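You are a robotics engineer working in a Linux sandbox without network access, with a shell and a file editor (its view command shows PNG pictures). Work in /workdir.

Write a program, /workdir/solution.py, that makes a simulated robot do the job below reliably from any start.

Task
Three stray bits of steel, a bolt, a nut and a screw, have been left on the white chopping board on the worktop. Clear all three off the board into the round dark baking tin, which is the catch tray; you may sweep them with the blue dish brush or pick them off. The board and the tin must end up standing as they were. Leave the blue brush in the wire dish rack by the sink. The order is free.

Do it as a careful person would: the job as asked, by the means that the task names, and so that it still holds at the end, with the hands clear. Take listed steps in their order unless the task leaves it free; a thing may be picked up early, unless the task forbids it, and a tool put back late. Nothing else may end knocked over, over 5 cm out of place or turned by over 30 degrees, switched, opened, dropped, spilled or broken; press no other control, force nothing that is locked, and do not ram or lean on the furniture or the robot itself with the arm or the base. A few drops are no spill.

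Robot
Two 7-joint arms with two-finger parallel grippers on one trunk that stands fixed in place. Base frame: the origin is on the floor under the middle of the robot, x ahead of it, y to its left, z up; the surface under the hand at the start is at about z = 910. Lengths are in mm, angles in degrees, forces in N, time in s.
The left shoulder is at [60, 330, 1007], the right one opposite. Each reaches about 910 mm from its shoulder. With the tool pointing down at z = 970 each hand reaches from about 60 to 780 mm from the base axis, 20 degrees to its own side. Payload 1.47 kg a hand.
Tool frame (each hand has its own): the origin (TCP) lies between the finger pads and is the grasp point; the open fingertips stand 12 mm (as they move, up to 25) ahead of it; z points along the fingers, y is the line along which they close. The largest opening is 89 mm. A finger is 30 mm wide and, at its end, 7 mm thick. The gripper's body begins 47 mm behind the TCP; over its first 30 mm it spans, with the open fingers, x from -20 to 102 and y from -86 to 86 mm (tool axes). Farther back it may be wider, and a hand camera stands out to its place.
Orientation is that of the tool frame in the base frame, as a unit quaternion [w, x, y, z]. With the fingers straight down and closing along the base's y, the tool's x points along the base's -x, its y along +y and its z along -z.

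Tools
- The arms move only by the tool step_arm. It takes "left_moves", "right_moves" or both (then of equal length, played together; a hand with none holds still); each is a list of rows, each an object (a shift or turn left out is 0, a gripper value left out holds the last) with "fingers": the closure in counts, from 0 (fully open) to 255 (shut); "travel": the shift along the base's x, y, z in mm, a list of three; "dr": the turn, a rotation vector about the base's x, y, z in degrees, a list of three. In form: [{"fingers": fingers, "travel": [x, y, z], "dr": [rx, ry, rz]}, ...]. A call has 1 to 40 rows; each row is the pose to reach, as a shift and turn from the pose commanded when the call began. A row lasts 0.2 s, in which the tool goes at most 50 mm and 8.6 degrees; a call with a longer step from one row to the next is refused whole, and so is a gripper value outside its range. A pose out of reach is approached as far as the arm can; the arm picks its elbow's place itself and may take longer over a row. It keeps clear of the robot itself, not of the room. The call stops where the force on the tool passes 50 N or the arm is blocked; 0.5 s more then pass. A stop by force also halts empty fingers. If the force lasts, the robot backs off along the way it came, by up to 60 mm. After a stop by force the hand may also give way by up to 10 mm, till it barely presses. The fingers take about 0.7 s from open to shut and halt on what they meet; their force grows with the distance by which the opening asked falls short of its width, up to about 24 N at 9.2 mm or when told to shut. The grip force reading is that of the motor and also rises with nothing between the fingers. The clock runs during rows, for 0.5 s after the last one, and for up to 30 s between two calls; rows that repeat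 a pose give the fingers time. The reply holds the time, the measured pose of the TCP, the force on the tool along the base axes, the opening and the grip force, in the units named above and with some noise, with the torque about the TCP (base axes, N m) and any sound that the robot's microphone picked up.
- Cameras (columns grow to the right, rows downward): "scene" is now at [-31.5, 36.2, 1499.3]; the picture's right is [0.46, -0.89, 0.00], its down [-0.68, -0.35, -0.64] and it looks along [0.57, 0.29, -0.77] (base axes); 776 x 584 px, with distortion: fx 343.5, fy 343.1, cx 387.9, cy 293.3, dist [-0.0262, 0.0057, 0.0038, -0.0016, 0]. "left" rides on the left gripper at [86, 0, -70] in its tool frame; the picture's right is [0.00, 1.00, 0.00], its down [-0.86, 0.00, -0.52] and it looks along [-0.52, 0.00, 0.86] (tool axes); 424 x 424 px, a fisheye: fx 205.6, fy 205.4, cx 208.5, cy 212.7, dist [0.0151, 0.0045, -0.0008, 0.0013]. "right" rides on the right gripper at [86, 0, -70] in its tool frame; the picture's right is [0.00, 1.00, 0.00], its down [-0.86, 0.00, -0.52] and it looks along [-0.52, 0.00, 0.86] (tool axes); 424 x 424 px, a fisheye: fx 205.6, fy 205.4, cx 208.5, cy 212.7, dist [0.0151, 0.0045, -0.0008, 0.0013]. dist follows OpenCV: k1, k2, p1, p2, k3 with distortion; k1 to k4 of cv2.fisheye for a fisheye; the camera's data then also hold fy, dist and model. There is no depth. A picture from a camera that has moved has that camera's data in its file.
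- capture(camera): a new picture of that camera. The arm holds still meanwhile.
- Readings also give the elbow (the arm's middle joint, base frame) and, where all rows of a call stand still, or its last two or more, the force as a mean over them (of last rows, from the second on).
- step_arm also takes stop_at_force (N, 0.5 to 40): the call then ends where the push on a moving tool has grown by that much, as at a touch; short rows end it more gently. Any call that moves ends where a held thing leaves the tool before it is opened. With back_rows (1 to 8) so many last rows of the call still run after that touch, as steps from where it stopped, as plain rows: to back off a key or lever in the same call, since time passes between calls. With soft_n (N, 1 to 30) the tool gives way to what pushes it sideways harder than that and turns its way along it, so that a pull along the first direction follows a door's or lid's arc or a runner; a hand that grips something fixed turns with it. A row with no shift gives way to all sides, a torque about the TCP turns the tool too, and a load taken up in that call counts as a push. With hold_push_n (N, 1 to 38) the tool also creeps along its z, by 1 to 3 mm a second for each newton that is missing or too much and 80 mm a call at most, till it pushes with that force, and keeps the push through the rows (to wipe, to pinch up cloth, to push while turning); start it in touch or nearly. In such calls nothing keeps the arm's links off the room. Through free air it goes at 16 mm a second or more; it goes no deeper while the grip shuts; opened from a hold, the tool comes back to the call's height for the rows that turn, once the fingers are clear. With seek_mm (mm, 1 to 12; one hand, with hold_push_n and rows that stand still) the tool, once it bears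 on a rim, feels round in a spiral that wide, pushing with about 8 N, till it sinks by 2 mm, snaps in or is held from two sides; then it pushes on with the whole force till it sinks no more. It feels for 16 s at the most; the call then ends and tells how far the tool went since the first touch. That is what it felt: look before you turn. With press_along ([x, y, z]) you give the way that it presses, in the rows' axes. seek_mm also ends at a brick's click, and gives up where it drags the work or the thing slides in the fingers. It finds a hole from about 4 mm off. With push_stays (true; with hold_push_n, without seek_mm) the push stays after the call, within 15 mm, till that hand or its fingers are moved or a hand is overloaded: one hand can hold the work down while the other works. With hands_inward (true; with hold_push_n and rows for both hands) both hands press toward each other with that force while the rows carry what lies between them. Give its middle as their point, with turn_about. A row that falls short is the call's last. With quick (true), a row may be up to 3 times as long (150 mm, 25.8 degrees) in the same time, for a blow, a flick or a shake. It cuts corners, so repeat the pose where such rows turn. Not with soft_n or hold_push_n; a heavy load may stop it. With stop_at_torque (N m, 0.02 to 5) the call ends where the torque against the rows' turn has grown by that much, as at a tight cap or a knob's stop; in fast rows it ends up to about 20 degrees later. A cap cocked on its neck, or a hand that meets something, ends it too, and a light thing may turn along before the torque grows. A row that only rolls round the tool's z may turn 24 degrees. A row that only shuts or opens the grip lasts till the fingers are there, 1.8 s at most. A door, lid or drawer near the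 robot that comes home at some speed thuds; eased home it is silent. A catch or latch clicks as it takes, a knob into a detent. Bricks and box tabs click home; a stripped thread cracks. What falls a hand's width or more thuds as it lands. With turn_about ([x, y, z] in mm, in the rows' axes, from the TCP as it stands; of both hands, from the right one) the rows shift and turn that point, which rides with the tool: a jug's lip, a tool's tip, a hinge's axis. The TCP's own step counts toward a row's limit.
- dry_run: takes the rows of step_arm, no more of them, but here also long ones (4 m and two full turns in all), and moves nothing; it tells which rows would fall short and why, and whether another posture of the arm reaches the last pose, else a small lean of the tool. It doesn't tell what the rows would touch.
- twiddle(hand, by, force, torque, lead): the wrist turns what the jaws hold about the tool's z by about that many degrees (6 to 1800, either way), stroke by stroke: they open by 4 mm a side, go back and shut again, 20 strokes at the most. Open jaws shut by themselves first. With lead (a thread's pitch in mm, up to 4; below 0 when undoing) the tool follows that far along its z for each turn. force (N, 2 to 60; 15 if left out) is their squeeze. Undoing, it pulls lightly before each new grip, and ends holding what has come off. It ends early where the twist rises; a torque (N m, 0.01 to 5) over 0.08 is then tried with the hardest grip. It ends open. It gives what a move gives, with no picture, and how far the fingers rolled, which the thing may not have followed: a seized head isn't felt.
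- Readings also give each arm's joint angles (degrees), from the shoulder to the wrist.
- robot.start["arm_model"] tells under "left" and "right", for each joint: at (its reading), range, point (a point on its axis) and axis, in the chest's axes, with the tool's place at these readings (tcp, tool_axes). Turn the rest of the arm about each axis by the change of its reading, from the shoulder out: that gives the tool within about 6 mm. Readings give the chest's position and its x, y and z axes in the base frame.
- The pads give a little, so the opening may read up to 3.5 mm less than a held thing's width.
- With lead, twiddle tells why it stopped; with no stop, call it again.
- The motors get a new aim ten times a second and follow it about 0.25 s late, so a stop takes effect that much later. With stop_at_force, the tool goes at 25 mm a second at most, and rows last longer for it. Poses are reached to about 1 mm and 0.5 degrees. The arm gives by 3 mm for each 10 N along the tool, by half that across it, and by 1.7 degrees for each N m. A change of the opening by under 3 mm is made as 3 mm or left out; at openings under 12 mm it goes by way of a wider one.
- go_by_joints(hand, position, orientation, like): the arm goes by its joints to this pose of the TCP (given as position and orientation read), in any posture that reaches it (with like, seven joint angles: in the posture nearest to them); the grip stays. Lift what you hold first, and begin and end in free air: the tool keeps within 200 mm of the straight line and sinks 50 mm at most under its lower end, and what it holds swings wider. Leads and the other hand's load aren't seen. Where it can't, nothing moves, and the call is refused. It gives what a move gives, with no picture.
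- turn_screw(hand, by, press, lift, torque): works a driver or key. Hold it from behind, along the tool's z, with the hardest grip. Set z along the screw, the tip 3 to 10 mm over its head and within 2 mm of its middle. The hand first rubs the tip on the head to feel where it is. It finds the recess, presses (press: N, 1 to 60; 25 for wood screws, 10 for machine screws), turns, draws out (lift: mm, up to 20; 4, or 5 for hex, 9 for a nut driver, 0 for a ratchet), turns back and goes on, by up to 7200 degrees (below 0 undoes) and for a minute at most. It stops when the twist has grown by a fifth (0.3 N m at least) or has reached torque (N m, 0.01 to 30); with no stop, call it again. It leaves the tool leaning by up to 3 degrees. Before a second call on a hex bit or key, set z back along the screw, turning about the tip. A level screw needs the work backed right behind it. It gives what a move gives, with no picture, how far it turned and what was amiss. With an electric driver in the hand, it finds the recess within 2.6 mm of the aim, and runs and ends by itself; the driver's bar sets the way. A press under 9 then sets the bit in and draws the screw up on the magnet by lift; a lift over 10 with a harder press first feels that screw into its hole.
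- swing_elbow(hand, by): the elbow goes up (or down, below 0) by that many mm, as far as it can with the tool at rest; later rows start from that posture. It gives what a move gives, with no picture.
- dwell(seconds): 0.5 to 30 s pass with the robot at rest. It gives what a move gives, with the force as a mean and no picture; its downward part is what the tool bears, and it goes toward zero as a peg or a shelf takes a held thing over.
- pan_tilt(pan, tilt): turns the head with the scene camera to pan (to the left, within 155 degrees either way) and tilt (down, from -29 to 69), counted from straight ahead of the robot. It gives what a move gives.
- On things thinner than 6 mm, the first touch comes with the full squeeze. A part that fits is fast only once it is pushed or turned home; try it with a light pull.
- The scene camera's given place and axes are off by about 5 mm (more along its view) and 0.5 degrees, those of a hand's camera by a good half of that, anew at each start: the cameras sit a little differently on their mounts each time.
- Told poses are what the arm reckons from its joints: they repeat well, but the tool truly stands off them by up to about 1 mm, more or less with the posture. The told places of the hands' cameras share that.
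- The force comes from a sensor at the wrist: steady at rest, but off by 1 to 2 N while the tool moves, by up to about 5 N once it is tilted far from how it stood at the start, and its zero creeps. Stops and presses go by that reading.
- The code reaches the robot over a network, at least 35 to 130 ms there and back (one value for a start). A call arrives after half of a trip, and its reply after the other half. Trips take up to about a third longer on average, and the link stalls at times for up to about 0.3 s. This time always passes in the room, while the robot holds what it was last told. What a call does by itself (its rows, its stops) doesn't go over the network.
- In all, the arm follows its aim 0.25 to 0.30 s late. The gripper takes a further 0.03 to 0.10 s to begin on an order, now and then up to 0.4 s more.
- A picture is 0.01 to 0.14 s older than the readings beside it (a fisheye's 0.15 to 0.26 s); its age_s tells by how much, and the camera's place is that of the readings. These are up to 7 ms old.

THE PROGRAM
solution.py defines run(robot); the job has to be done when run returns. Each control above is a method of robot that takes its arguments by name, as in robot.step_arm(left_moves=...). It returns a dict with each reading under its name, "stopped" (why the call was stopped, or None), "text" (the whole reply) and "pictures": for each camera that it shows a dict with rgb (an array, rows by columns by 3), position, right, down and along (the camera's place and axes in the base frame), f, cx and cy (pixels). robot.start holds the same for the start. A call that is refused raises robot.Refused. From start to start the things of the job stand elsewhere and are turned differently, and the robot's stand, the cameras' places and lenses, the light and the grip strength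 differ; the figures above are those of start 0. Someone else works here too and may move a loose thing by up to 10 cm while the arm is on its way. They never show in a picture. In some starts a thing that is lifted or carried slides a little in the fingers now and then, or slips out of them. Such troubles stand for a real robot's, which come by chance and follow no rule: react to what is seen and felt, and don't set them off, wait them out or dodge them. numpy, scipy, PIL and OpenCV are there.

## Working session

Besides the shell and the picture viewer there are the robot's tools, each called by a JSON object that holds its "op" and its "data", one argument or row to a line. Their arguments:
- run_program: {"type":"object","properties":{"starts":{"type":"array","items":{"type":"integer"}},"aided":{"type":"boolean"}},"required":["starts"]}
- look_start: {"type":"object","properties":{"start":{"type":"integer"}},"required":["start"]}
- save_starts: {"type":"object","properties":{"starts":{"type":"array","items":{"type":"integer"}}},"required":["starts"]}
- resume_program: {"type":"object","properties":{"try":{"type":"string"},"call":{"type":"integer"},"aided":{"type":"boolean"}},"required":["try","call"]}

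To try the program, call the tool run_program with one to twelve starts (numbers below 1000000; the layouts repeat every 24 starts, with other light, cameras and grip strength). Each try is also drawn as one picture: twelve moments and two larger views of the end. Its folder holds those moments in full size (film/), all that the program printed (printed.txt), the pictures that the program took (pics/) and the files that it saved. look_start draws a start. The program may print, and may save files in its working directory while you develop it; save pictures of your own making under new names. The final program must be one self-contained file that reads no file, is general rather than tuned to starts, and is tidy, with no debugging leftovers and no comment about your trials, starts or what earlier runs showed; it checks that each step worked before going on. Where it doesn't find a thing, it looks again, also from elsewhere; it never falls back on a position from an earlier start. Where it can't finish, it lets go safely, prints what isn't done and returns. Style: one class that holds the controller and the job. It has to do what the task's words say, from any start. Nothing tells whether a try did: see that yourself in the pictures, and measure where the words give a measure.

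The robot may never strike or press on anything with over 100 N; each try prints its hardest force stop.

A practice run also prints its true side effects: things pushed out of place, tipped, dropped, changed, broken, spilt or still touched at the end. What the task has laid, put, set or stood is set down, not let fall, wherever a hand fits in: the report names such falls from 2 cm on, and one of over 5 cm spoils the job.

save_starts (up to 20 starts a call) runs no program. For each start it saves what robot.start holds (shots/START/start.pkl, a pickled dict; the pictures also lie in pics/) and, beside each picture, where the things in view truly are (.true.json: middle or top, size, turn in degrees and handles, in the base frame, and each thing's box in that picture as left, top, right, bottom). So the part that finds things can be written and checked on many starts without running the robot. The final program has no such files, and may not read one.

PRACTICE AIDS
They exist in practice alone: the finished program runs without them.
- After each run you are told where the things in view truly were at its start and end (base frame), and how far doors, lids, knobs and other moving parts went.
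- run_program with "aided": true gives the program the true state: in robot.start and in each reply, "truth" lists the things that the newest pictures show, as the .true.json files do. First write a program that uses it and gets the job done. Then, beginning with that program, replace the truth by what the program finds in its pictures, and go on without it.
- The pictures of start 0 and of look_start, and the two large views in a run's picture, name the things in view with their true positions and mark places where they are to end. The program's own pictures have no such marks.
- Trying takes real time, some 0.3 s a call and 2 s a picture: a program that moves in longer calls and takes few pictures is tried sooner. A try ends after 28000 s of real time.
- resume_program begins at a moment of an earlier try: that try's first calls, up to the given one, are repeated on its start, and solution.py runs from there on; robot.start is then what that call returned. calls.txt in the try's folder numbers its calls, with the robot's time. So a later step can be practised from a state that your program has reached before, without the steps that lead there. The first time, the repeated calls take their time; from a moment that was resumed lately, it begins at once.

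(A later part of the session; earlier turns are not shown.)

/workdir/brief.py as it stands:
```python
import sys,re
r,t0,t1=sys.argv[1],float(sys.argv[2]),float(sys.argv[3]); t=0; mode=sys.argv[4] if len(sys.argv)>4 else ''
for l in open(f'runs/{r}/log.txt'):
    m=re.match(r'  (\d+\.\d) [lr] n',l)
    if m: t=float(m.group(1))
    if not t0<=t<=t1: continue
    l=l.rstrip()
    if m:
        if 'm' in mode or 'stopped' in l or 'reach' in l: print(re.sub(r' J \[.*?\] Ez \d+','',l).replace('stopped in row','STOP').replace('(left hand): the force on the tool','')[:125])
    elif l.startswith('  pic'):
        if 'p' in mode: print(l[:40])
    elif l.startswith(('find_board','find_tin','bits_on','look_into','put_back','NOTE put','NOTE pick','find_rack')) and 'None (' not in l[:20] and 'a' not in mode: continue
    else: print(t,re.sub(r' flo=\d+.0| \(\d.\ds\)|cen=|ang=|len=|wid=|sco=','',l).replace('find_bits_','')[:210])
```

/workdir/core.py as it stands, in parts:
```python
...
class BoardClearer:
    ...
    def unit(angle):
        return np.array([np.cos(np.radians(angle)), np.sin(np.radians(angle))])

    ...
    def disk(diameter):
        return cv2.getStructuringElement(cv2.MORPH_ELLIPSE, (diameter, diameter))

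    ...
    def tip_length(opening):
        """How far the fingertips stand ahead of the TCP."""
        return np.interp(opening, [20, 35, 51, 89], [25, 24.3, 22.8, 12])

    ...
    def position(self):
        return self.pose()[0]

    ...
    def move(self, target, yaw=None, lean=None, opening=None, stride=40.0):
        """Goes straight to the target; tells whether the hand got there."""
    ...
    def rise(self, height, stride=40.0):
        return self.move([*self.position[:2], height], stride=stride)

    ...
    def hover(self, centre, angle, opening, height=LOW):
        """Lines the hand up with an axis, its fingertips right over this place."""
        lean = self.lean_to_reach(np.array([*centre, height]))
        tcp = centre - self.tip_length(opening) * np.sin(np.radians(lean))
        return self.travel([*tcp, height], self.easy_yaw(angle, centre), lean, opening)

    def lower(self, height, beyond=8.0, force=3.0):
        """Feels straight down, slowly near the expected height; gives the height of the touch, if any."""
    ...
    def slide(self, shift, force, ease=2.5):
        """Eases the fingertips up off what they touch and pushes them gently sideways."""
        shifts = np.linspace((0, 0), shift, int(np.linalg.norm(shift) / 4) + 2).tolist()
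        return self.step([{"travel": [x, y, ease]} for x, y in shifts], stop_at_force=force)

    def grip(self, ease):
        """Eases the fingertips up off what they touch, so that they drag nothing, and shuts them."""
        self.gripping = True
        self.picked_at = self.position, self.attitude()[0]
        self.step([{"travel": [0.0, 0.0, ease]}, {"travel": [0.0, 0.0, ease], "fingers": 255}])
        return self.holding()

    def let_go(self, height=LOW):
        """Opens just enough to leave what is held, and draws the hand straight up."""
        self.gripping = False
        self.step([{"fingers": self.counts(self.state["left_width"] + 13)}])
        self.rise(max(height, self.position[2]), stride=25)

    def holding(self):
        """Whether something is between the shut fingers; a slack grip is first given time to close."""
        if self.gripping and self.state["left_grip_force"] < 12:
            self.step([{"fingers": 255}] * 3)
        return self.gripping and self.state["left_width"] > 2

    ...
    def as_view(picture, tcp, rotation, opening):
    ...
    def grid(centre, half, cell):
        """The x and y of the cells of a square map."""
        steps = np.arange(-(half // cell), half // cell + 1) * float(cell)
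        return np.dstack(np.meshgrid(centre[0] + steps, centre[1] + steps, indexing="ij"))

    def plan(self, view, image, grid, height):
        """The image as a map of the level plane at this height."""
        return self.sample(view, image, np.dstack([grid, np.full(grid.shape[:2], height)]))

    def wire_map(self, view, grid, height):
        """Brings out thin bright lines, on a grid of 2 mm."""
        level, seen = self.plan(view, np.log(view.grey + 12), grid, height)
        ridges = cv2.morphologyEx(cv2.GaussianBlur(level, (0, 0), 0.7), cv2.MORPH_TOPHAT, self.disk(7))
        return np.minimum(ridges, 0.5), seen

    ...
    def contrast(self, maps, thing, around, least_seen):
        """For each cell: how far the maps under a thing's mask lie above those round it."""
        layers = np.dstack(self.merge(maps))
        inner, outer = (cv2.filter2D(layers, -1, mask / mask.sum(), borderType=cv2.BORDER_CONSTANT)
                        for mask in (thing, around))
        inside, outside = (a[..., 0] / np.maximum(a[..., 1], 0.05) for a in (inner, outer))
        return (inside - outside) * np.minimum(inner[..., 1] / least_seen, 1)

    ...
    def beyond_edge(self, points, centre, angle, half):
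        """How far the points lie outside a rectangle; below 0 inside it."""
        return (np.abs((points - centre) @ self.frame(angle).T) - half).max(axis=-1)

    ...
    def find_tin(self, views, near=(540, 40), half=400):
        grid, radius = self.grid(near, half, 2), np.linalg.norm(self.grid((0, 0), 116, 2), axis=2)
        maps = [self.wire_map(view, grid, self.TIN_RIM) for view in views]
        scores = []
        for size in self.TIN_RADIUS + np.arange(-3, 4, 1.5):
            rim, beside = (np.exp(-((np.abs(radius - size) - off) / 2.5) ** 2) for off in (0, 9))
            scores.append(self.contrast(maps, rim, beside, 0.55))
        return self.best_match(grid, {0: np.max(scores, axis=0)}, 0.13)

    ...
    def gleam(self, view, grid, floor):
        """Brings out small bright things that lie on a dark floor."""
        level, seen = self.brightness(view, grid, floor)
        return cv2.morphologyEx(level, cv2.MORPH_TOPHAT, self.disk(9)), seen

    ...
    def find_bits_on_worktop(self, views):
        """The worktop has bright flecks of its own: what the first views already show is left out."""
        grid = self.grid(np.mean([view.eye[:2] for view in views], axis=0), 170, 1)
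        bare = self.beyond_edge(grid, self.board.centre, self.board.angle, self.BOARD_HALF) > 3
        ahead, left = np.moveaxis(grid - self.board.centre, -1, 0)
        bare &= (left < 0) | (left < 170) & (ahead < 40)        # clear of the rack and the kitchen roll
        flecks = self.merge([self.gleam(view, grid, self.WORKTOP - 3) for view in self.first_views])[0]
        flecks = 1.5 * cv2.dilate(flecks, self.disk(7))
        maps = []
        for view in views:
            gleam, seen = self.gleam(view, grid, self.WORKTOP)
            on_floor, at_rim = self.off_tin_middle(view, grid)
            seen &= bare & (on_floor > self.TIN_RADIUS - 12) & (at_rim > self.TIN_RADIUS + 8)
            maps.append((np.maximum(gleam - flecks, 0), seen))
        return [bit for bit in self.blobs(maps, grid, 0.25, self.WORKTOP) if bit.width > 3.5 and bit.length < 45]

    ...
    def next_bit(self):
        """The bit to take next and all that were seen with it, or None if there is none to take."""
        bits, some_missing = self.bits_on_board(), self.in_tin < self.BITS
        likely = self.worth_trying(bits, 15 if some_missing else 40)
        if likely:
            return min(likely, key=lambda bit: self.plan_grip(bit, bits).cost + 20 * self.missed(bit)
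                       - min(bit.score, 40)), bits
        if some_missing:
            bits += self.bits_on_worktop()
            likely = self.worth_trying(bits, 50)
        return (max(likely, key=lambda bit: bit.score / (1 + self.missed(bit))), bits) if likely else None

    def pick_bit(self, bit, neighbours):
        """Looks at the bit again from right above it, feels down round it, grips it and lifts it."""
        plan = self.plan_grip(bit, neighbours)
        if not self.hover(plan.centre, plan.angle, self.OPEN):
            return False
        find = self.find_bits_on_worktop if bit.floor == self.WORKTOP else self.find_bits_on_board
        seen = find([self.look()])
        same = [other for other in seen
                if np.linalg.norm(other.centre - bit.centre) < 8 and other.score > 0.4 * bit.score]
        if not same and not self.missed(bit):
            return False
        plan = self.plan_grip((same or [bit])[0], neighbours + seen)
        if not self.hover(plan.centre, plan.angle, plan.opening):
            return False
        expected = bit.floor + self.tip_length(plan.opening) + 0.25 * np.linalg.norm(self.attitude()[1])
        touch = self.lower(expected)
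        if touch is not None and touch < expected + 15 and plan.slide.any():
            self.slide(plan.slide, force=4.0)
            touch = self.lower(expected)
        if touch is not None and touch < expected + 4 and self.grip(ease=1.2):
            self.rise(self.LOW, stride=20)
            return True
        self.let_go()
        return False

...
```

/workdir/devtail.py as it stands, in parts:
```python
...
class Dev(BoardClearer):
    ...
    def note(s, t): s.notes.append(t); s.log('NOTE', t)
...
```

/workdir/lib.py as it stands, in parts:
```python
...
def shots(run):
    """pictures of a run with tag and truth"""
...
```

```bash
cd /workdir && ls runs/016_start76 | head; for r in runs/01[0-2]_*; do echo $r $(grep -E "MOVED dish brush" $r/log.txt | sed 's/.*\] \[/[/' | tr '\n' ';' | cut -c1-200); done; python3 brief.py 016_start76 122 134 m | cut -c1-130; grep -h "find_tin" runs/016_start50/log.txt
```

```text
calls.txt
film
film.png
log.txt
pics
printed.txt
shots.pkl
solution.py
runs/010_start55 [500.0, 461.0, 930.0] 54.0 0;[533.0, 610.0, 930.0] -9.0 5;
runs/010_start56 [424.0, 623.0, 921.0] -1.0 151;[423.0, 598.0, 928.0] -7.0 104;[394.0, 477.0, 922.0] -32.0 142;[506.0, 684.0, 955.0] -7.0 142;
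runs/010_start57 [491.0, 618.0, 923.0] -2.0 123;
runs/010_start58 [416.0, 406.0, 929.0] -23.0 0;[537.0, 687.0, 961.0] 1.0 1;
runs/010_start59 [560.0, 718.0, 954.0] 10.0 138;
runs/010_start60 [530.0, 549.0, 931.0] 166.0 8;
runs/011_start55 [546.0, 421.0, 922.0] 32.0 142;[600.0, 738.0, 953.0] -7.0 142;
runs/011_start56 [415.0, 624.0, 920.0] -5.0 142;[415.0, 620.0, 920.0] -1.0 142;
runs/011_start58 [471.0, 572.0, 929.0] -3.0 13;[473.0, 575.0, 928.0] -2.0 11;[475.0, 571.0, 928.0] 1.0 10;
runs/011_start60 [491.0, 394.0, 930.0] -148.0 0;[536.0, 561.0, 930.0] 173.0 7;[537.0, 558.0, 931.0] 172.0 7;
runs/012_start55 [504.0, 596.0, 937.0] -24.0 8;[504.0, 589.0, 929.0] -23.0 6;
runs/012_start56 [410.0, 626.0, 928.0] -2.0 10;[411.0, 621.0, 928.0] 2.0 10;
runs/012_start58 [467.0, 572.0, 921.0] -2.0 145;[466.0, 569.0, 921.0] -4.0 159;
runs/012_start60 [520.0, 556.0, 931.0] -166.0 4;[520.0, 553.0, 930.0] -166.0 5;[521.0, 547.0, 930.0] -168.0 5;[522.0, 537.0, 929.0] -159.0 10;
  122.8 l n6 [440.4, 207.5, 994.8] F [0.3, -0.1, 0.1] w 88.4 0.0
122.8 on_board -> [{[436.6 209.3] 120.6 41.7 28.2 130.3}]
  124.4 l n4 [436.6, 208.6, 995.7] F [0.4, 0.1, 0.0] w 49.6 0.0
  126.8 l n4 [436.1, 209.3, 950.9] F [0.4, 0.0, 0.3] w 49.6 0.1
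  128.8 l n10 [436.1, 209.2, 943.5] F [-0.1, 0.1, 0.6] w 49.6 0.0 STOP 7  changed by as much as was asked; the commanded pose
128.8 lower -> 943.5
  130.2 l n2 [436.2, 208.8, 946.1] F [0.5, 0.0, 3.0] w 14.8 28.2
130.2 grip -> True
  131.3 l n3 [435.6, 209.3, 993.6] F [0.5, -0.1, 0.0] w 14.8 28.1
131.3 pick_bit -> True
  133.2 l n6 [546.1, -1.7, 995.0] F [0.1, 0.4, -0.5] w 14.8 27.8
133.2    MOVED steel nut [433.0, 218.0, 928.0] [539.0, 4.0, 977.0] -94.0 90
133.2    MOVED steel screw [445.0, 200.0, 925.0] [452.0, 194.0, 925.0] 25.0 90
133.2    MOVED chopping board [445.0, 240.0, 915.0] [451.0, 244.0, 915.0] 0.0 0
find_tin -> {cen=[672. -38.] ang=0 sco=0.24} (0.2s)
find_tin -> {cen=[670. -40.] ang=0 sco=0.24} (0.1s)
find_tin -> None (0.1s)
NOTE find_tin failed t=86.4
find_tin -> {cen=[672. -42.] ang=0 sco=0.16} (0.1s)
find_tin -> {cen=[674. -42.] ang=0 sco=0.16} (0.1s)
find_tin -> None (0.1s)
NOTE find_tin failed t=114.1
find_tin -> {cen=[672. -44.] ang=0 sco=0.16} (0.1s)
find_tin -> {cen=[668. -40.] ang=0 sco=0.28} (0.1s)
find_tin -> {cen=[668. -40.] ang=0 sco=0.14} (0.1s)
```

```bash
cd /workdir && cat lib.py | head -40; grep -E "pic [0-9]+|find_tin" runs/016_start50/log.txt | grep -B1 find_tin | grep -v '^--' | cut -c1-90; ls runs/016_start50/pics | head -8; grep -h "^find_tin" runs/0{08,09,16}_*/log.txt | grep -o "sco=[0-9.]*" | cut -d= -f2 | sort -n | awk '{a[NR]=$1} END{print NR, a[1],a[3],a[5],a[10],a[20],a[int(NR/2)],a[NR]}'
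```

```text
import pickle,json,cv2,numpy as np,os,glob
def ld(s): return pickle.load(open(f'/workdir/shots/{s}/start.pkl','rb'))
def truth(s):
    th={}
    for c in ['left','right','scene']:
        for t in json.load(open(f'/workdir/shots/{s}/pics/000_{c}.true.json'))['things']: th[t['name']]=t
    return th
def ldpic(path):
    p=json.load(open(path[:-4]+'.json'))
    for k in ['position','right','down','along','dist']: p[k]=np.array(p[k],float)
    p['rgb']=cv2.imread(path)[...,::-1].copy()
    return p
def project(p,P):
    P=np.asarray(P,float)-p['position']
    x,y,z=P@p['right'],P@p['down'],P@p['along']
    k=p['dist']
    if p['model']=='fisheye':
        r=np.hypot(x,y)+1e-9; t=np.arctan2(r,z); t2=t*t
        td=t*(1+t2*(k[0]+t2*(k[1]+t2*(k[2]+t2*k[3]))))
        a,b=x*td/r,y*td/r
    else:
        z=np.maximum(z,1e-3); x=x/z;y=y/z; r2=np.minimum(x*x+y*y,4)
        g=1+r2*(k[0]+r2*(k[1]+r2*k[4]))
        a=x*g+2*k[2]*x*y+k[3]*(r2+2*x*x); b=y*g+k[2]*(r2+2*y*y)+2*k[3]*x*y
    return np.stack([p['f']*a+p['cx'],p['fy']*b+p['cy']],-1)
def ray(p,uv):
    uv=np.asarray(uv,float); a=(uv[...,0]-p['cx'])/p['f']; b=(uv[...,1]-p['cy'])/p['fy']; k=p['dist']
    if p['model']=='fisheye':
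        td=np.hypot(a,b)+1e-9; t=td.copy()
        for _ in range(8):
            t2=t*t; t=td/(1+t2*(k[0]+t2*(k[1]+t2*(k[2]+t2*k[3]))))
        x,y,z=np.sin(t)*a/td,np.sin(t)*b/td,np.cos(t)
    else:
        x,y=a.copy(),b.copy()
        for _ in range(10):
            r2=x*x+y*y; g=1+r2*(k[0]+r2*(k[1]+r2*k[4]))
            x,y=(a-2*k[2]*x*y-k[3]*(r2+2*x*x))/g,(b-k[2]*(r2+2*y*y)-2*k[3]*x*y)/g
        z=np.ones_like(x)
    d=x[...,None]*p['right']+y[...,None]*p['down']+z[...,None]*p['along']
    return d/np.linalg.norm(d,axis=-1,keepdims=True)
  pic 10 look/survey/clear_board
find_tin -> {cen=[672. -38.] ang=0 sco=0.24} (0.2s)
  pic 14 look/put_in_tin/g
find_tin -> {cen=[670. -40.] ang=0 sco=0.24} (0.1s)
  pic 15 look/look_closely/look_into_tin
find_tin -> None (0.1s)
NOTE find_tin failed t=86.4
  pic 16 look/look_closely/look_into_tin
find_tin -> {cen=[672. -42.] ang=0 sco=0.16} (0.1s)
  pic 20 look/put_in_tin/g
find_tin -> {cen=[674. -42.] ang=0 sco=0.16} (0.1s)
  pic 21 look/look_closely/look_into_tin
find_tin -> None (0.1s)
NOTE find_tin failed t=114.1
  pic 22 look/look_closely/look_into_tin
find_tin -> {cen=[672. -44.] ang=0 sco=0.16} (0.1s)
  pic 26 look/put_in_tin/g
find_tin -> {cen=[668. -40.] ang=0 sco=0.28} (0.1s)
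  pic 27 look/look_closely/look_into_tin
find_tin -> {cen=[668. -40.] ang=0 sco=0.14} (0.1s)
000_left.json
000_left.png
000_right.json
000_right.png
000_scene.json
000_scene.png
004_left.json
004_left.png
187 0.14 0.16 0.19 0.24 0.26 0.30 0.38
```

```bash
cd /workdir && cat > dv.py <<'E'
import pickle,glob,os,cv2,numpy as np,importlib
from scipy.spatial.transform import Rotation
def load(run):
    sh=pickle.load(open(f'/workdir/runs/{run}/shots.pkl','rb'))
    fs=sorted(f for f in glob.glob(f'/workdir/runs/{run}/pics/*_left.png') if not os.path.basename(f).startswith('000'))
    fs=fs[-len(sh):]
    for s,f in zip(sh,fs): s['file']=f
    return sh
def view(B,s):
    p=dict(s['pic']); p['rgb']=cv2.imread(s['file'])[...,::-1]
    w,x,y,z=s['q']
    return B.as_view(p,np.array(s['tcp']),Rotation.from_quat([x,y,z,w]),s['width'])
class R: start={}
E
python3 - <<'E'
import sys; sys.path.insert(0,'/workdir')
from dv import *; from core import BoardClearer
B=BoardClearer(R); sh=load('016_start50')
rows=[]
for i in (15,16,20,26):
    v=view(B,sh[i]); g=B.grid((666,-39),140,2); m,seen=B.wire_map(v,g,B.TIN_RIM)
    im=cv2.imread(sh[i]['file']); mm=cv2.resize((np.dstack([m*2*255*(0.4+0.6*seen),m*2*255*seen,m*2*255*seen])).astype(np.uint8)[::-1,::-1],(424,424),interpolation=cv2.INTER_NEAREST)
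    rows.append(np.vstack([im,mm]))
cv2.imwrite('/workdir/viz/tin50.png',np.hstack(rows))
E
```

```text
(no output)
```

View /workdir/viz/tin50.png

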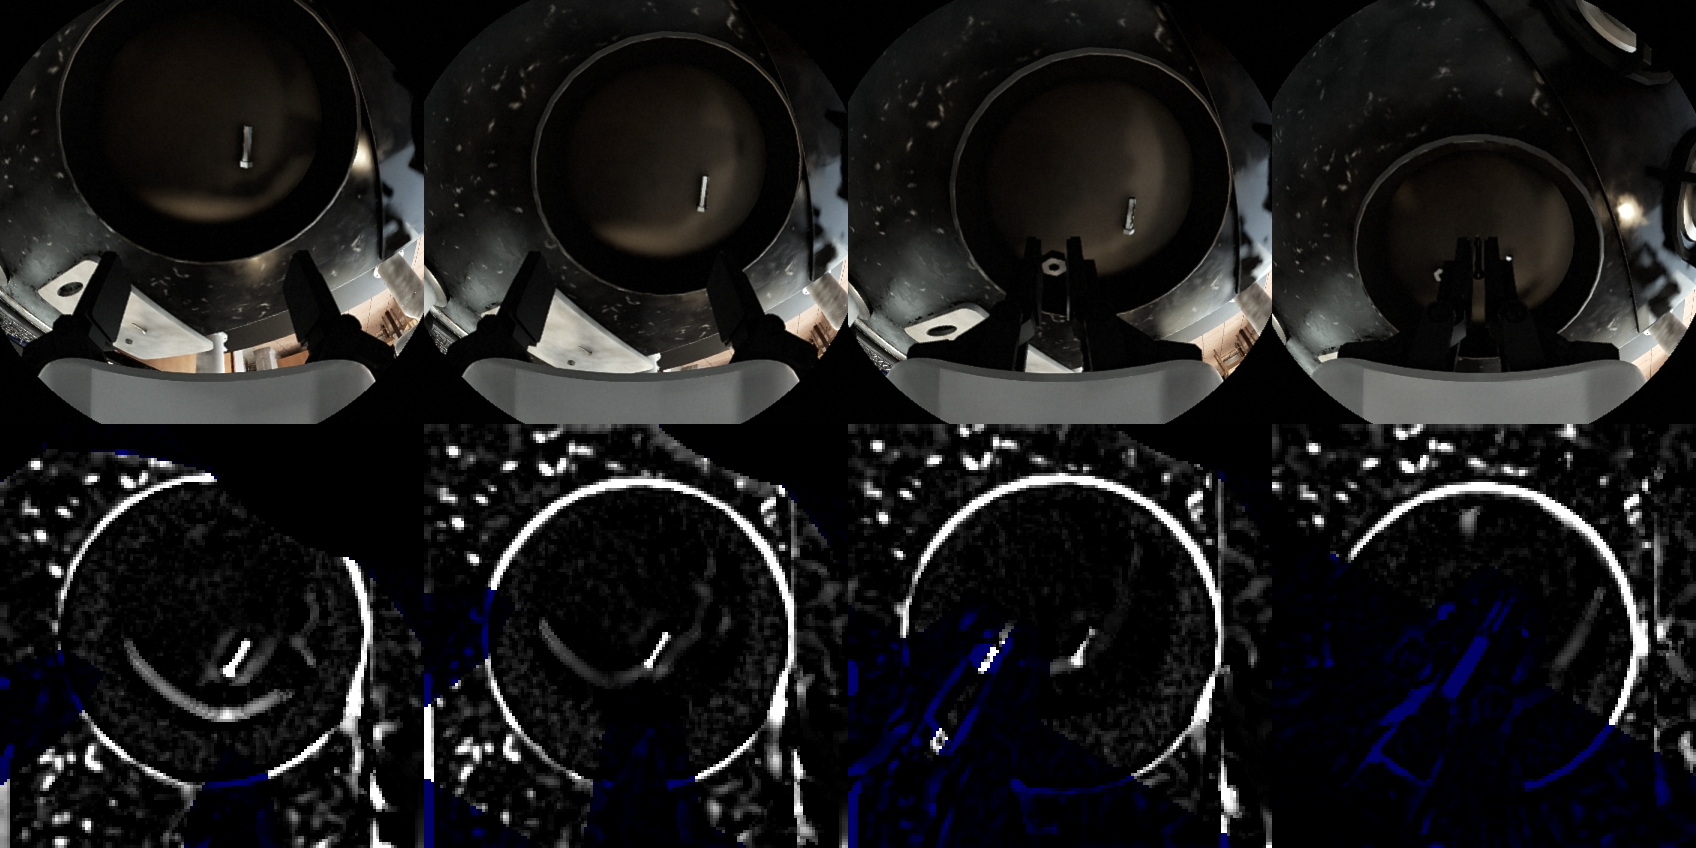

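```bash
cd /workdir && cat > evtin.py <<'E'
import sys; sys.path.insert(0,'/workdir')
from dv import *; from core import BoardClearer
from multiprocessing import Pool
B=BoardClearer(R)
def sc(views,near,half,mode):
    s=B
    grid, radius = s.grid(near, half, 2), np.linalg.norm(s.grid((0, 0), 116, 2), axis=2)
    maps = [s.wire_map(view, grid, s.TIN_RIM) for view in views]
    if mode==1: maps=[(cv2.dilate(m,s.disk(3)),k) for m,k in maps]
    if mode==2: maps=[(np.minimum(cv2.dilate(m,s.disk(3)),0.3),k) for m,k in maps]
    scores = []
    for size in s.TIN_RADIUS + np.arange(-3, 4, 1.5):
        rim, beside = (np.exp(-((np.abs(radius - size) - off) / 2.5) ** 2) for off in (0, 9))
        scores.append(s.contrast(maps, rim, beside, 0.55))
    return grid,np.max(scores,axis=0)
def one(run):
    sh=load(run); out=[]
    for i,s in enumerate(sh):
        if 'put_in_tin' in s['tag'] or 'look_into_tin' in s['tag']:
            if 'survey' in s['tag']: continue
            c=np.array(s['truth']['sandwich tin']['centre'][:2]); v=view(B,s); r=[]
            for mode in (0,1,2):
                g,S=sc([v],c+(7,-5),240,mode); d=np.linalg.norm(g-c,axis=2)
                r+=[S[d<12].max(),S[d>=25].max(),d.flat[S.argmax()]]
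            out.append(r)
    return out
if __name__=='__main__':
    runs=[os.path.basename(r) for p in ('008','009','016') for r in glob.glob(f'runs/{p}_*')]
    A=np.array([r for o in Pool(4).map(one,runs) for r in o])
    np.set_printoptions(precision=3,suppress=True)
    for m in range(3):
        t,f,d=A[:,3*m:3*m+3].T
        print(m,len(t),'true',np.sort(t)[[0,1,2,5,10,len(t)//2]],'false',np.sort(f)[::-1][[0,1,2,5,10,len(t)//2]],'err',np.sort(d)[::-1][[0,2,10,len(t)//2]],'min ratio',(t/f).min())
E
nproc; time python3 evtin.py
```

```text
2
0 163 true [0.111 0.116 0.146 0.165 0.254 0.304] false [0.116 0.114 0.114 0.111 0.108 0.078] err [11.045  7.071  5.831  3.162] min ratio 1.0252791809881898
1 163 true [0.131 0.153 0.172 0.235 0.301 0.347] false [0.123 0.122 0.118 0.115 0.109 0.09 ] err [9.055 7.071 5.831 3.162] min ratio 1.1392527642243513
2 163 true [0.084 0.089 0.092 0.14  0.16  0.199] false [0.081 0.077 0.073 0.072 0.071 0.058] err [11.045  7.071  5.831  3.162] min ratio 1.2042392300837397
real	0m23.692s
user	0m42.421s
sys	0m1.600s
```

```bash
cd /workdir && python3 - <<'E'
s=open('evtin.py').read()
s=s.replace("np.arange(-3, 4, 1.5)","np.arange(-4.5, 9.1, 1.5)").replace("s.grid((0, 0), 116, 2)","s.grid((0, 0), 120, 2)")
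s=s.replace("return grid,np.max(scores,axis=0)","global RAD; RAD=np.argmax(scores,axis=0)*1.5-4.5\n    return grid,np.max(scores,axis=0)")
s=s.replace("for mode in (0,1,2):","for mode in (0,1):").replace("d.flat[S.argmax()]]","d.flat[S.argmax()],RAD.flat[S.argmax()]]").replace("range(3):","range(2):").replace("t,f,d=A[:,3*m:3*m+3].T","t,f,d,rad=A[:,4*m:4*m+4].T; print(np.unique(rad,return_counts=True))")
open('evtin.py','w').write(s)
E
time python3 evtin.py
```

```text
(array([-3. , -1.5,  0. ,  1.5,  3. ,  4.5,  6. ,  7.5,  9. ]), array([10, 36, 36, 39, 18, 15,  3,  4,  2]))
0 163 true [0.266 0.266 0.266 0.273 0.277 0.306] false [0.118 0.117 0.114 0.112 0.109 0.079] err [7.071 5.831 5.099 3.162] min ratio 2.4483063044049023
(array([-3. , -1.5,  0. ,  1.5,  3. ,  4.5,  6. ,  7.5,  9. ]), array([11, 32, 38, 39, 20, 13,  4,  5,  1]))
1 163 true [0.302 0.308 0.312 0.313 0.315 0.351] false [0.125 0.124 0.122 0.118 0.112 0.092] err [5.831 5.831 5.099 3.162] min ratio 2.555586626947115
real	0m32.805s
user	0m59.537s
sys	0m1.864s
```

```bash
cd /workdir && python3 - <<'E'
s=open('core.py').read()
s=s.replace("self.grid((0, 0), 116, 2), axis=2)","self.grid((0, 0), 122, 2), axis=2)")
s=s.replace("for size in self.TIN_RADIUS + np.arange(-3, 4, 1.5):","for size in self.TIN_RADIUS + np.arange(-6, 11, 1.5):     # a camera's error in height changes it")
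s=s.replace("{0: np.max(scores, axis=0)}, 0.13)","{0: np.max(scores, axis=0)}, 0.15)")
open('core.py','w').write(s)
E
python3 - <<'E'
import sys; sys.path.insert(0,'/workdir')
from dv import *; from core import BoardClearer
B=BoardClearer(R); sh=load('012_start60')
for i,s in enumerate(sh):
    if 'worktop' in s['tag']: print(i,s['tag'],np.round(s['pic']['position']),s['truth']['steel screw']['centre'],s['truth']['steel screw'].get('yaw'),s['truth']['bolt']['centre'])
E
```

```text
51 look/look_closely/bits_on_worktop [ 607.   -3. 1076.] [566.0, 90.0, 914.0] 92.0 [558.0, 70.0, 915.0]
52 look/look_closely/bits_on_worktop [ 594.   82. 1075.] [566.0, 90.0, 914.0] 92.0 [558.0, 70.0, 915.0]
53 look/look_closely/bits_on_worktop [ 538.  -11. 1076.] [566.0, 90.0, 914.0] 92.0 [558.0, 70.0, 915.0]
54 look/look_closely/bits_on_worktop [ 533.   75. 1076.] [566.0, 90.0, 914.0] 92.0 [558.0, 70.0, 915.0]
55 look/look_closely/bits_on_worktop [ 566.  313. 1075.] [566.0, 90.0, 914.0] 92.0 [558.0, 70.0, 915.0]
56 look/look_closely/bits_on_worktop [ 512.  380. 1075.] [566.0, 90.0, 914.0] 92.0 [558.0, 70.0, 915.0]
57 look/look_closely/bits_on_worktop [ 724.  118. 1076.] [566.0, 90.0, 914.0] 92.0 [558.0, 70.0, 915.0]
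58 look/look_closely/bits_on_worktop [ 692.  200. 1074.] [566.0, 90.0, 914.0] 92.0 [558.0, 70.0, 915.0]
59 look/look_closely/bits_on_worktop [ 640. -105. 1076.] [566.0, 90.0, 914.0] 92.0 [558.0, 70.0, 915.0]
60 look/look_closely/bits_on_worktop [ 638.  -19. 1075.] [566.0, 90.0, 914.0] 92.0 [558.0, 70.0, 915.0]
64 look/look_closely/bits_on_worktop [ 606.   -3. 1075.] [566.0, 90.0, 914.0] 92.0 [558.0, 70.0, 915.0]
65 look/look_closely/bits_on_worktop [ 596.   83. 1076.] [566.0, 90.0, 914.0] 92.0 [558.0, 70.0, 915.0]
66 look/look_closely/bits_on_worktop [ 537.  -12. 1076.] [566.0, 90.0, 914.0] 92.0 [558.0, 70.0, 915.0]
67 look/look_closely/bits_on_worktop [ 532.   74. 1075.] [566.0, 90.0, 914.0] 92.0 [558.0, 70.0, 915.0]
73 look/look_closely/bits_on_worktop [ 607.   -2. 1075.] [566.0, 90.0, 914.0] 91.0 [630.0, -17.0, 919.0]
74 look/look_closely/bits_on_worktop [ 596.   82. 1077.] [566.0, 90.0, 914.0] 91.0 [630.0, -17.0, 919.0]
75 look/look_closely/bits_on_worktop [ 536.  -11. 1076.] [566.0, 90.0, 914.0] 91.0 [630.0, -17.0, 919.0]
76 look/look_closely/bits_on_worktop [ 533.   76. 1076.] [566.0, 90.0, 914.0] 91.0 [630.0, -17.0, 919.0]
77 look/look_closely/bits_on_worktop [ 566.  312. 1076.] [566.0, 90.0, 914.0] 91.0 [630.0, -17.0, 919.0]
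78 look/look_closely/bits_on_worktop [ 512.  380. 1076.] [566.0, 90.0, 914.0] 91.0 [630.0, -17.0, 919.0]
79 look/look_closely/bits_on_worktop [ 724.  120. 1074.] [566.0, 90.0, 914.0] 91.0 [630.0, -17.0, 919.0]
80 look/look_closely/bits_on_worktop [ 691.  198. 1076.] [566.0, 90.0, 914.0] 91.0 [630.0, -17.0, 919.0]
81 look/look_closely/bits_on_worktop [ 642. -104. 1076.] [566.0, 90.0, 914.0] 91.0 [630.0, -17.0, 919.0]
82 look/look_closely/bits_on_worktop [ 638.  -20. 1075.] [566.0, 90.0, 914.0] 91.0 [630.0, -17.0, 919.0]
```

```bash
cd /workdir && python3 - <<'E'
import sys; sys.path.insert(0,'/workdir')
from dv import *; from core import BoardClearer
B=BoardClearer(R); sh=load('012_start60')
rows=[]
for i in (73,74,75,76):
    v=view(B,sh[i]); g=B.grid((566,80),45,0.25) if False else np.dstack(np.meshgrid(566+np.arange(-45,45,.25),80+np.arange(-45,45,.25),indexing='ij'))
    m,seen=B.plan(v,v.rgb,g,913)
    g1=B.grid((566,80),45,1); gl,s1=B.gleam(v,g1,910)
    rows.append(np.vstack([np.clip(m*1.5,0,255)[::-1,::-1,::-1].astype(np.uint8),cv2.resize(np.dstack([np.clip(gl*200,0,255)]*3).astype(np.uint8)[::-1,::-1],(360,360),interpolation=cv2.INTER_NEAREST)]))
cv2.imwrite('/workdir/viz/s60.png',np.hstack(rows))
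E
grep -A12 "pic 74 " runs/012_start60/log.txt | grep -E "find_bits|find_board" | cut -c1-300; grep "find_board" runs/012_start60/log.txt | tail -2
```

```text
find_bits_on_worktop -> [] (0.1s)
find_bits_on_worktop -> [] (0.1s)
find_bits_on_worktop -> [] (0.1s)
find_board -> {cen=[513. 195.] ang=0 sco=0.92} (0.8s)
find_board -> {cen=[513. 195.] ang=0 sco=0.92} (0.8s)
```

View /workdir/viz/s60.png

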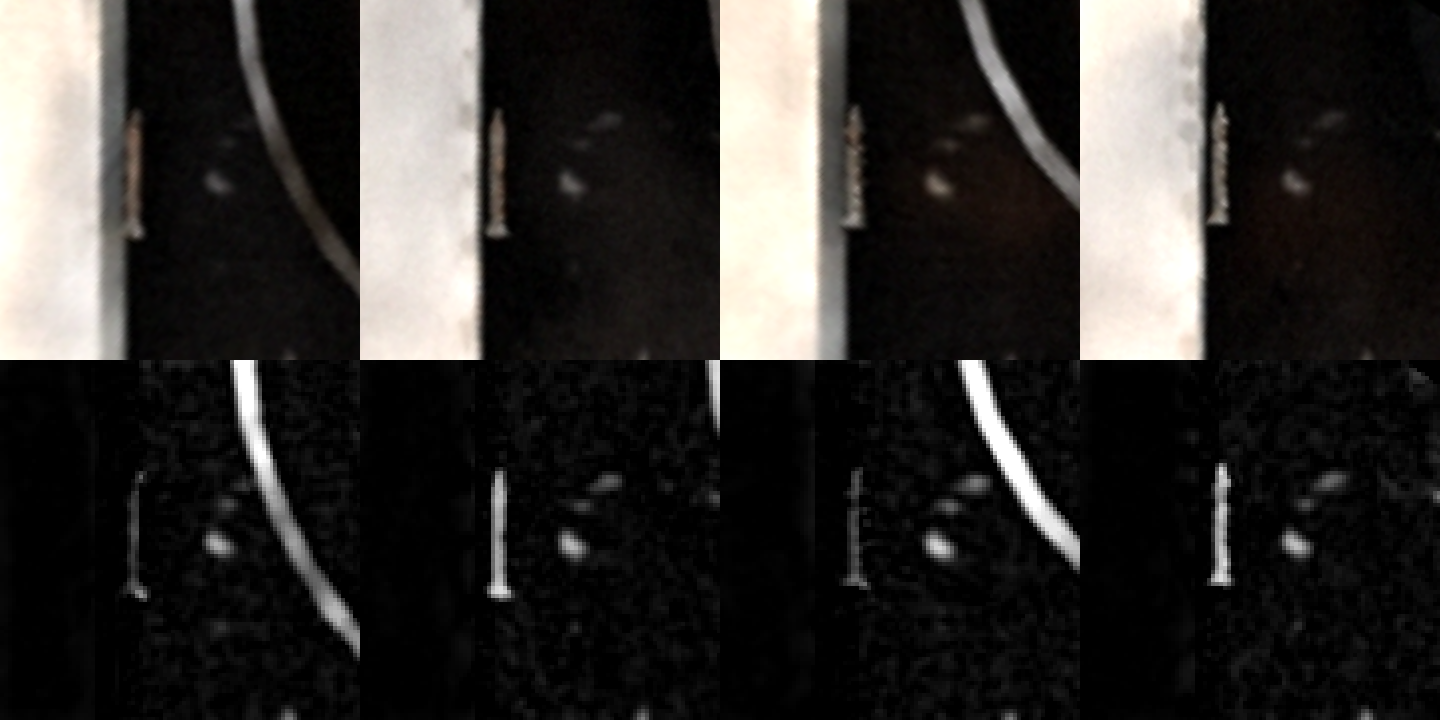

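```bash
cd /workdir && python3 - <<'E'
s=open('core.py').read()
s=s.replace("self.board.angle, self.BOARD_HALF) > 3\n","self.board.angle, self.BOARD_HALF) > -3\n")
s=s.replace("bit.width > 3.5 and bit.length < 45]","bit.width > 2.5 and bit.length < 45]")
s=s.replace("""        if touch is not None and touch < expected + 4 and self.grip(ease=1.2):""","""        ease = 0.5 + self.tip_length(0) - self.tip_length(plan.opening)
        if touch is not None and touch < expected + 4 and self.grip(ease):""")
open('core.py','w').write(s)
E
cat > evw.py <<'E'
import sys; sys.path.insert(0,'/workdir')
from dv import *; from core import BoardClearer
from types import SimpleNamespace as NS
np.set_printoptions(precision=0,suppress=True)
for run in sorted(os.path.basename(r) for p in sys.argv[1:] for r in glob.glob(f'runs/{p}*')):
    B=BoardClearer(R); sh=load(run)
    idx=[i for i,s in enumerate(sh) if 'bits_on_worktop' in s['tag']]
    if not idx: continue
    B.first_views=[view(B,s) for s in sh if s['tag'].endswith('survey/clear_board')]
    tp=[];fp=[];fn=[]
    for a,b in zip(idx[::2],idx[1::2]):
        T=sh[b]['truth']; B.board=NS(centre=np.array(T['chopping board']['centre'][:2])+(2,1),angle=T['chopping board']['yaw']); B.tin=NS(centre=np.array(T['sandwich tin']['centre'][:2])+(2,-2))
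        vs=[view(B,sh[a]),view(B,sh[b])]; bits=B.find_bits_on_worktop(vs); eye=np.mean([v.eye[:2] for v in vs],0)
        on=[(n,np.array(T[n]['centre'][:2])) for n in ('bolt','steel nut','steel screw') if n in T and T[n]['centre'][2]<921 and np.linalg.norm(np.array(T[n]['centre'][:2])-B.tin.centre)>85]
        for bit in bits:
            hit=[n for n,c in on if np.linalg.norm(c-bit.centre)<14]
            (tp if hit else fp).append(f"{hit[0][-5:] if hit else bit.centre}:{bit.score:.0f}/{bit.width:.1f}")
        fn+=[f"{n[-5:]}{c}@{a}" for n,c in on if np.linalg.norm(c-eye)<90 and not any(np.linalg.norm(c-b_.centre)<14 for b_ in bits)]
    print(run,'TP',*sorted(set(tp))[:10],'\n    FP',*sorted(set(fp))[:12],'\n    FN',*fn[:8])
E
python3 evw.py 011 012
```

```text
011_start55 TP screw:102/5.4 screw:112/5.4 screw:113/5.4 screw:115/5.3 screw:122/5.5 screw:123/5.9 screw:78/4.7 screw:85/5.0 screw:85/5.2 screw:94/5.1 
    FP [ 393. -101.]:9/4.1 [710. 150.]:19/5.2 [710. 150.]:19/5.3 [713. 153.]:20/6.0 [791.  88.]:20/4.3 [807.  59.]:23/6.0 
    FN
011_start60 TP bolt:285/10.4 bolt:321/10.3 screw:146/7.4 screw:160/7.6 screw:167/7.4 
    FP 
    FN
012_start55 TP screw:104/5.0 screw:106/5.1 screw:108/4.9 screw:118/5.1 
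    FP 
    FN
012_start56 TP bolt:116/9.0 bolt:120/9.1 screw:217/8.1 screw:218/6.8 screw:221/7.2 
    FP [292. 123.]:15/3.0 
    FN
012_start58 TP bolt:196/10.1 
    FP [340. 115.]:28/3.1 
    FN
012_start60 TP bolt:63/6.0 bolt:64/5.8 bolt:68/5.1 bolt:73/6.4 bolt:77/5.8 bolt:79/7.8 screw:110/20.5 screw:34/4.0 screw:39/5.0 screw:49/6.2 
    FP [742.  39.]:21/4.9 
    FN
```

```bash
cd /workdir && sed -i 's/likely = self.worth_trying(bits, 50)/likely = self.worth_trying(bits, 30)/' core.py && cat > devplace.py <<'E'

Dev.put_brush_away = lambda s: True
_put = Dev.put_in_tin
def _placing(s):
    if not hasattr(s, 'rng'):
        s.rng = np.random.default_rng(int(np.asarray(s.robot.start['pictures']['left']['rgb']).sum()) % 100000); s.done_for = set()
    if s.in_tin in s.done_for or not s.holding(): return _put(s)
    s.done_for.add(s.in_tin)
    bc = np.array(s.T['chopping board']['centre'][:2]); tc = np.array(s.T['sandwich tin']['centre'][:2])
    kind = s.rng.choice(['board', 'board', 'tin'])
    for _ in range(2000):
        if kind == 'board':
            out = np.array([0., -1]); edge = bc + [s.rng.uniform(-90, 100), -100]
        else:
            out = s.unit(s.rng.uniform(20, 160)); edge = tc + 93 * out
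        spot, back = edge + 20 * out, edge + 44 * out
        if kind == 'board' and np.linalg.norm(back - tc) > 95 + 24 + (1000 - _) / 100: break
        if kind == 'tin' and s.beyond_edge(back, bc, 0, s.BOARD_HALF) > 22 and back[0] > 410: break
    angle = np.degrees(np.arctan2(out[1], out[0])) + 90
    s.hover(spot, angle, 0)
    if not s.holding(): return _put(s)
    s.lower(s.WORKTOP + 25); s.let_go()
    s.hover(back, angle, 0); s.lower(s.WORKTOP + 25)
    s.slide(-(44 - 7 - 6) * out, force=2.5, ease=1.5); s.move(s.position + [*6 * out, 3]); s.rise(s.LOW)
    s.note(f"PLACED {kind} {edge}"); s.lost_at.append(s.position[:2] + s.rng.uniform(-30, 30, 2))
    return False
Dev.put_in_tin = _placing
E
cat core.py devtail.py devplace.py > solution.py
```

```text
(no output)
```

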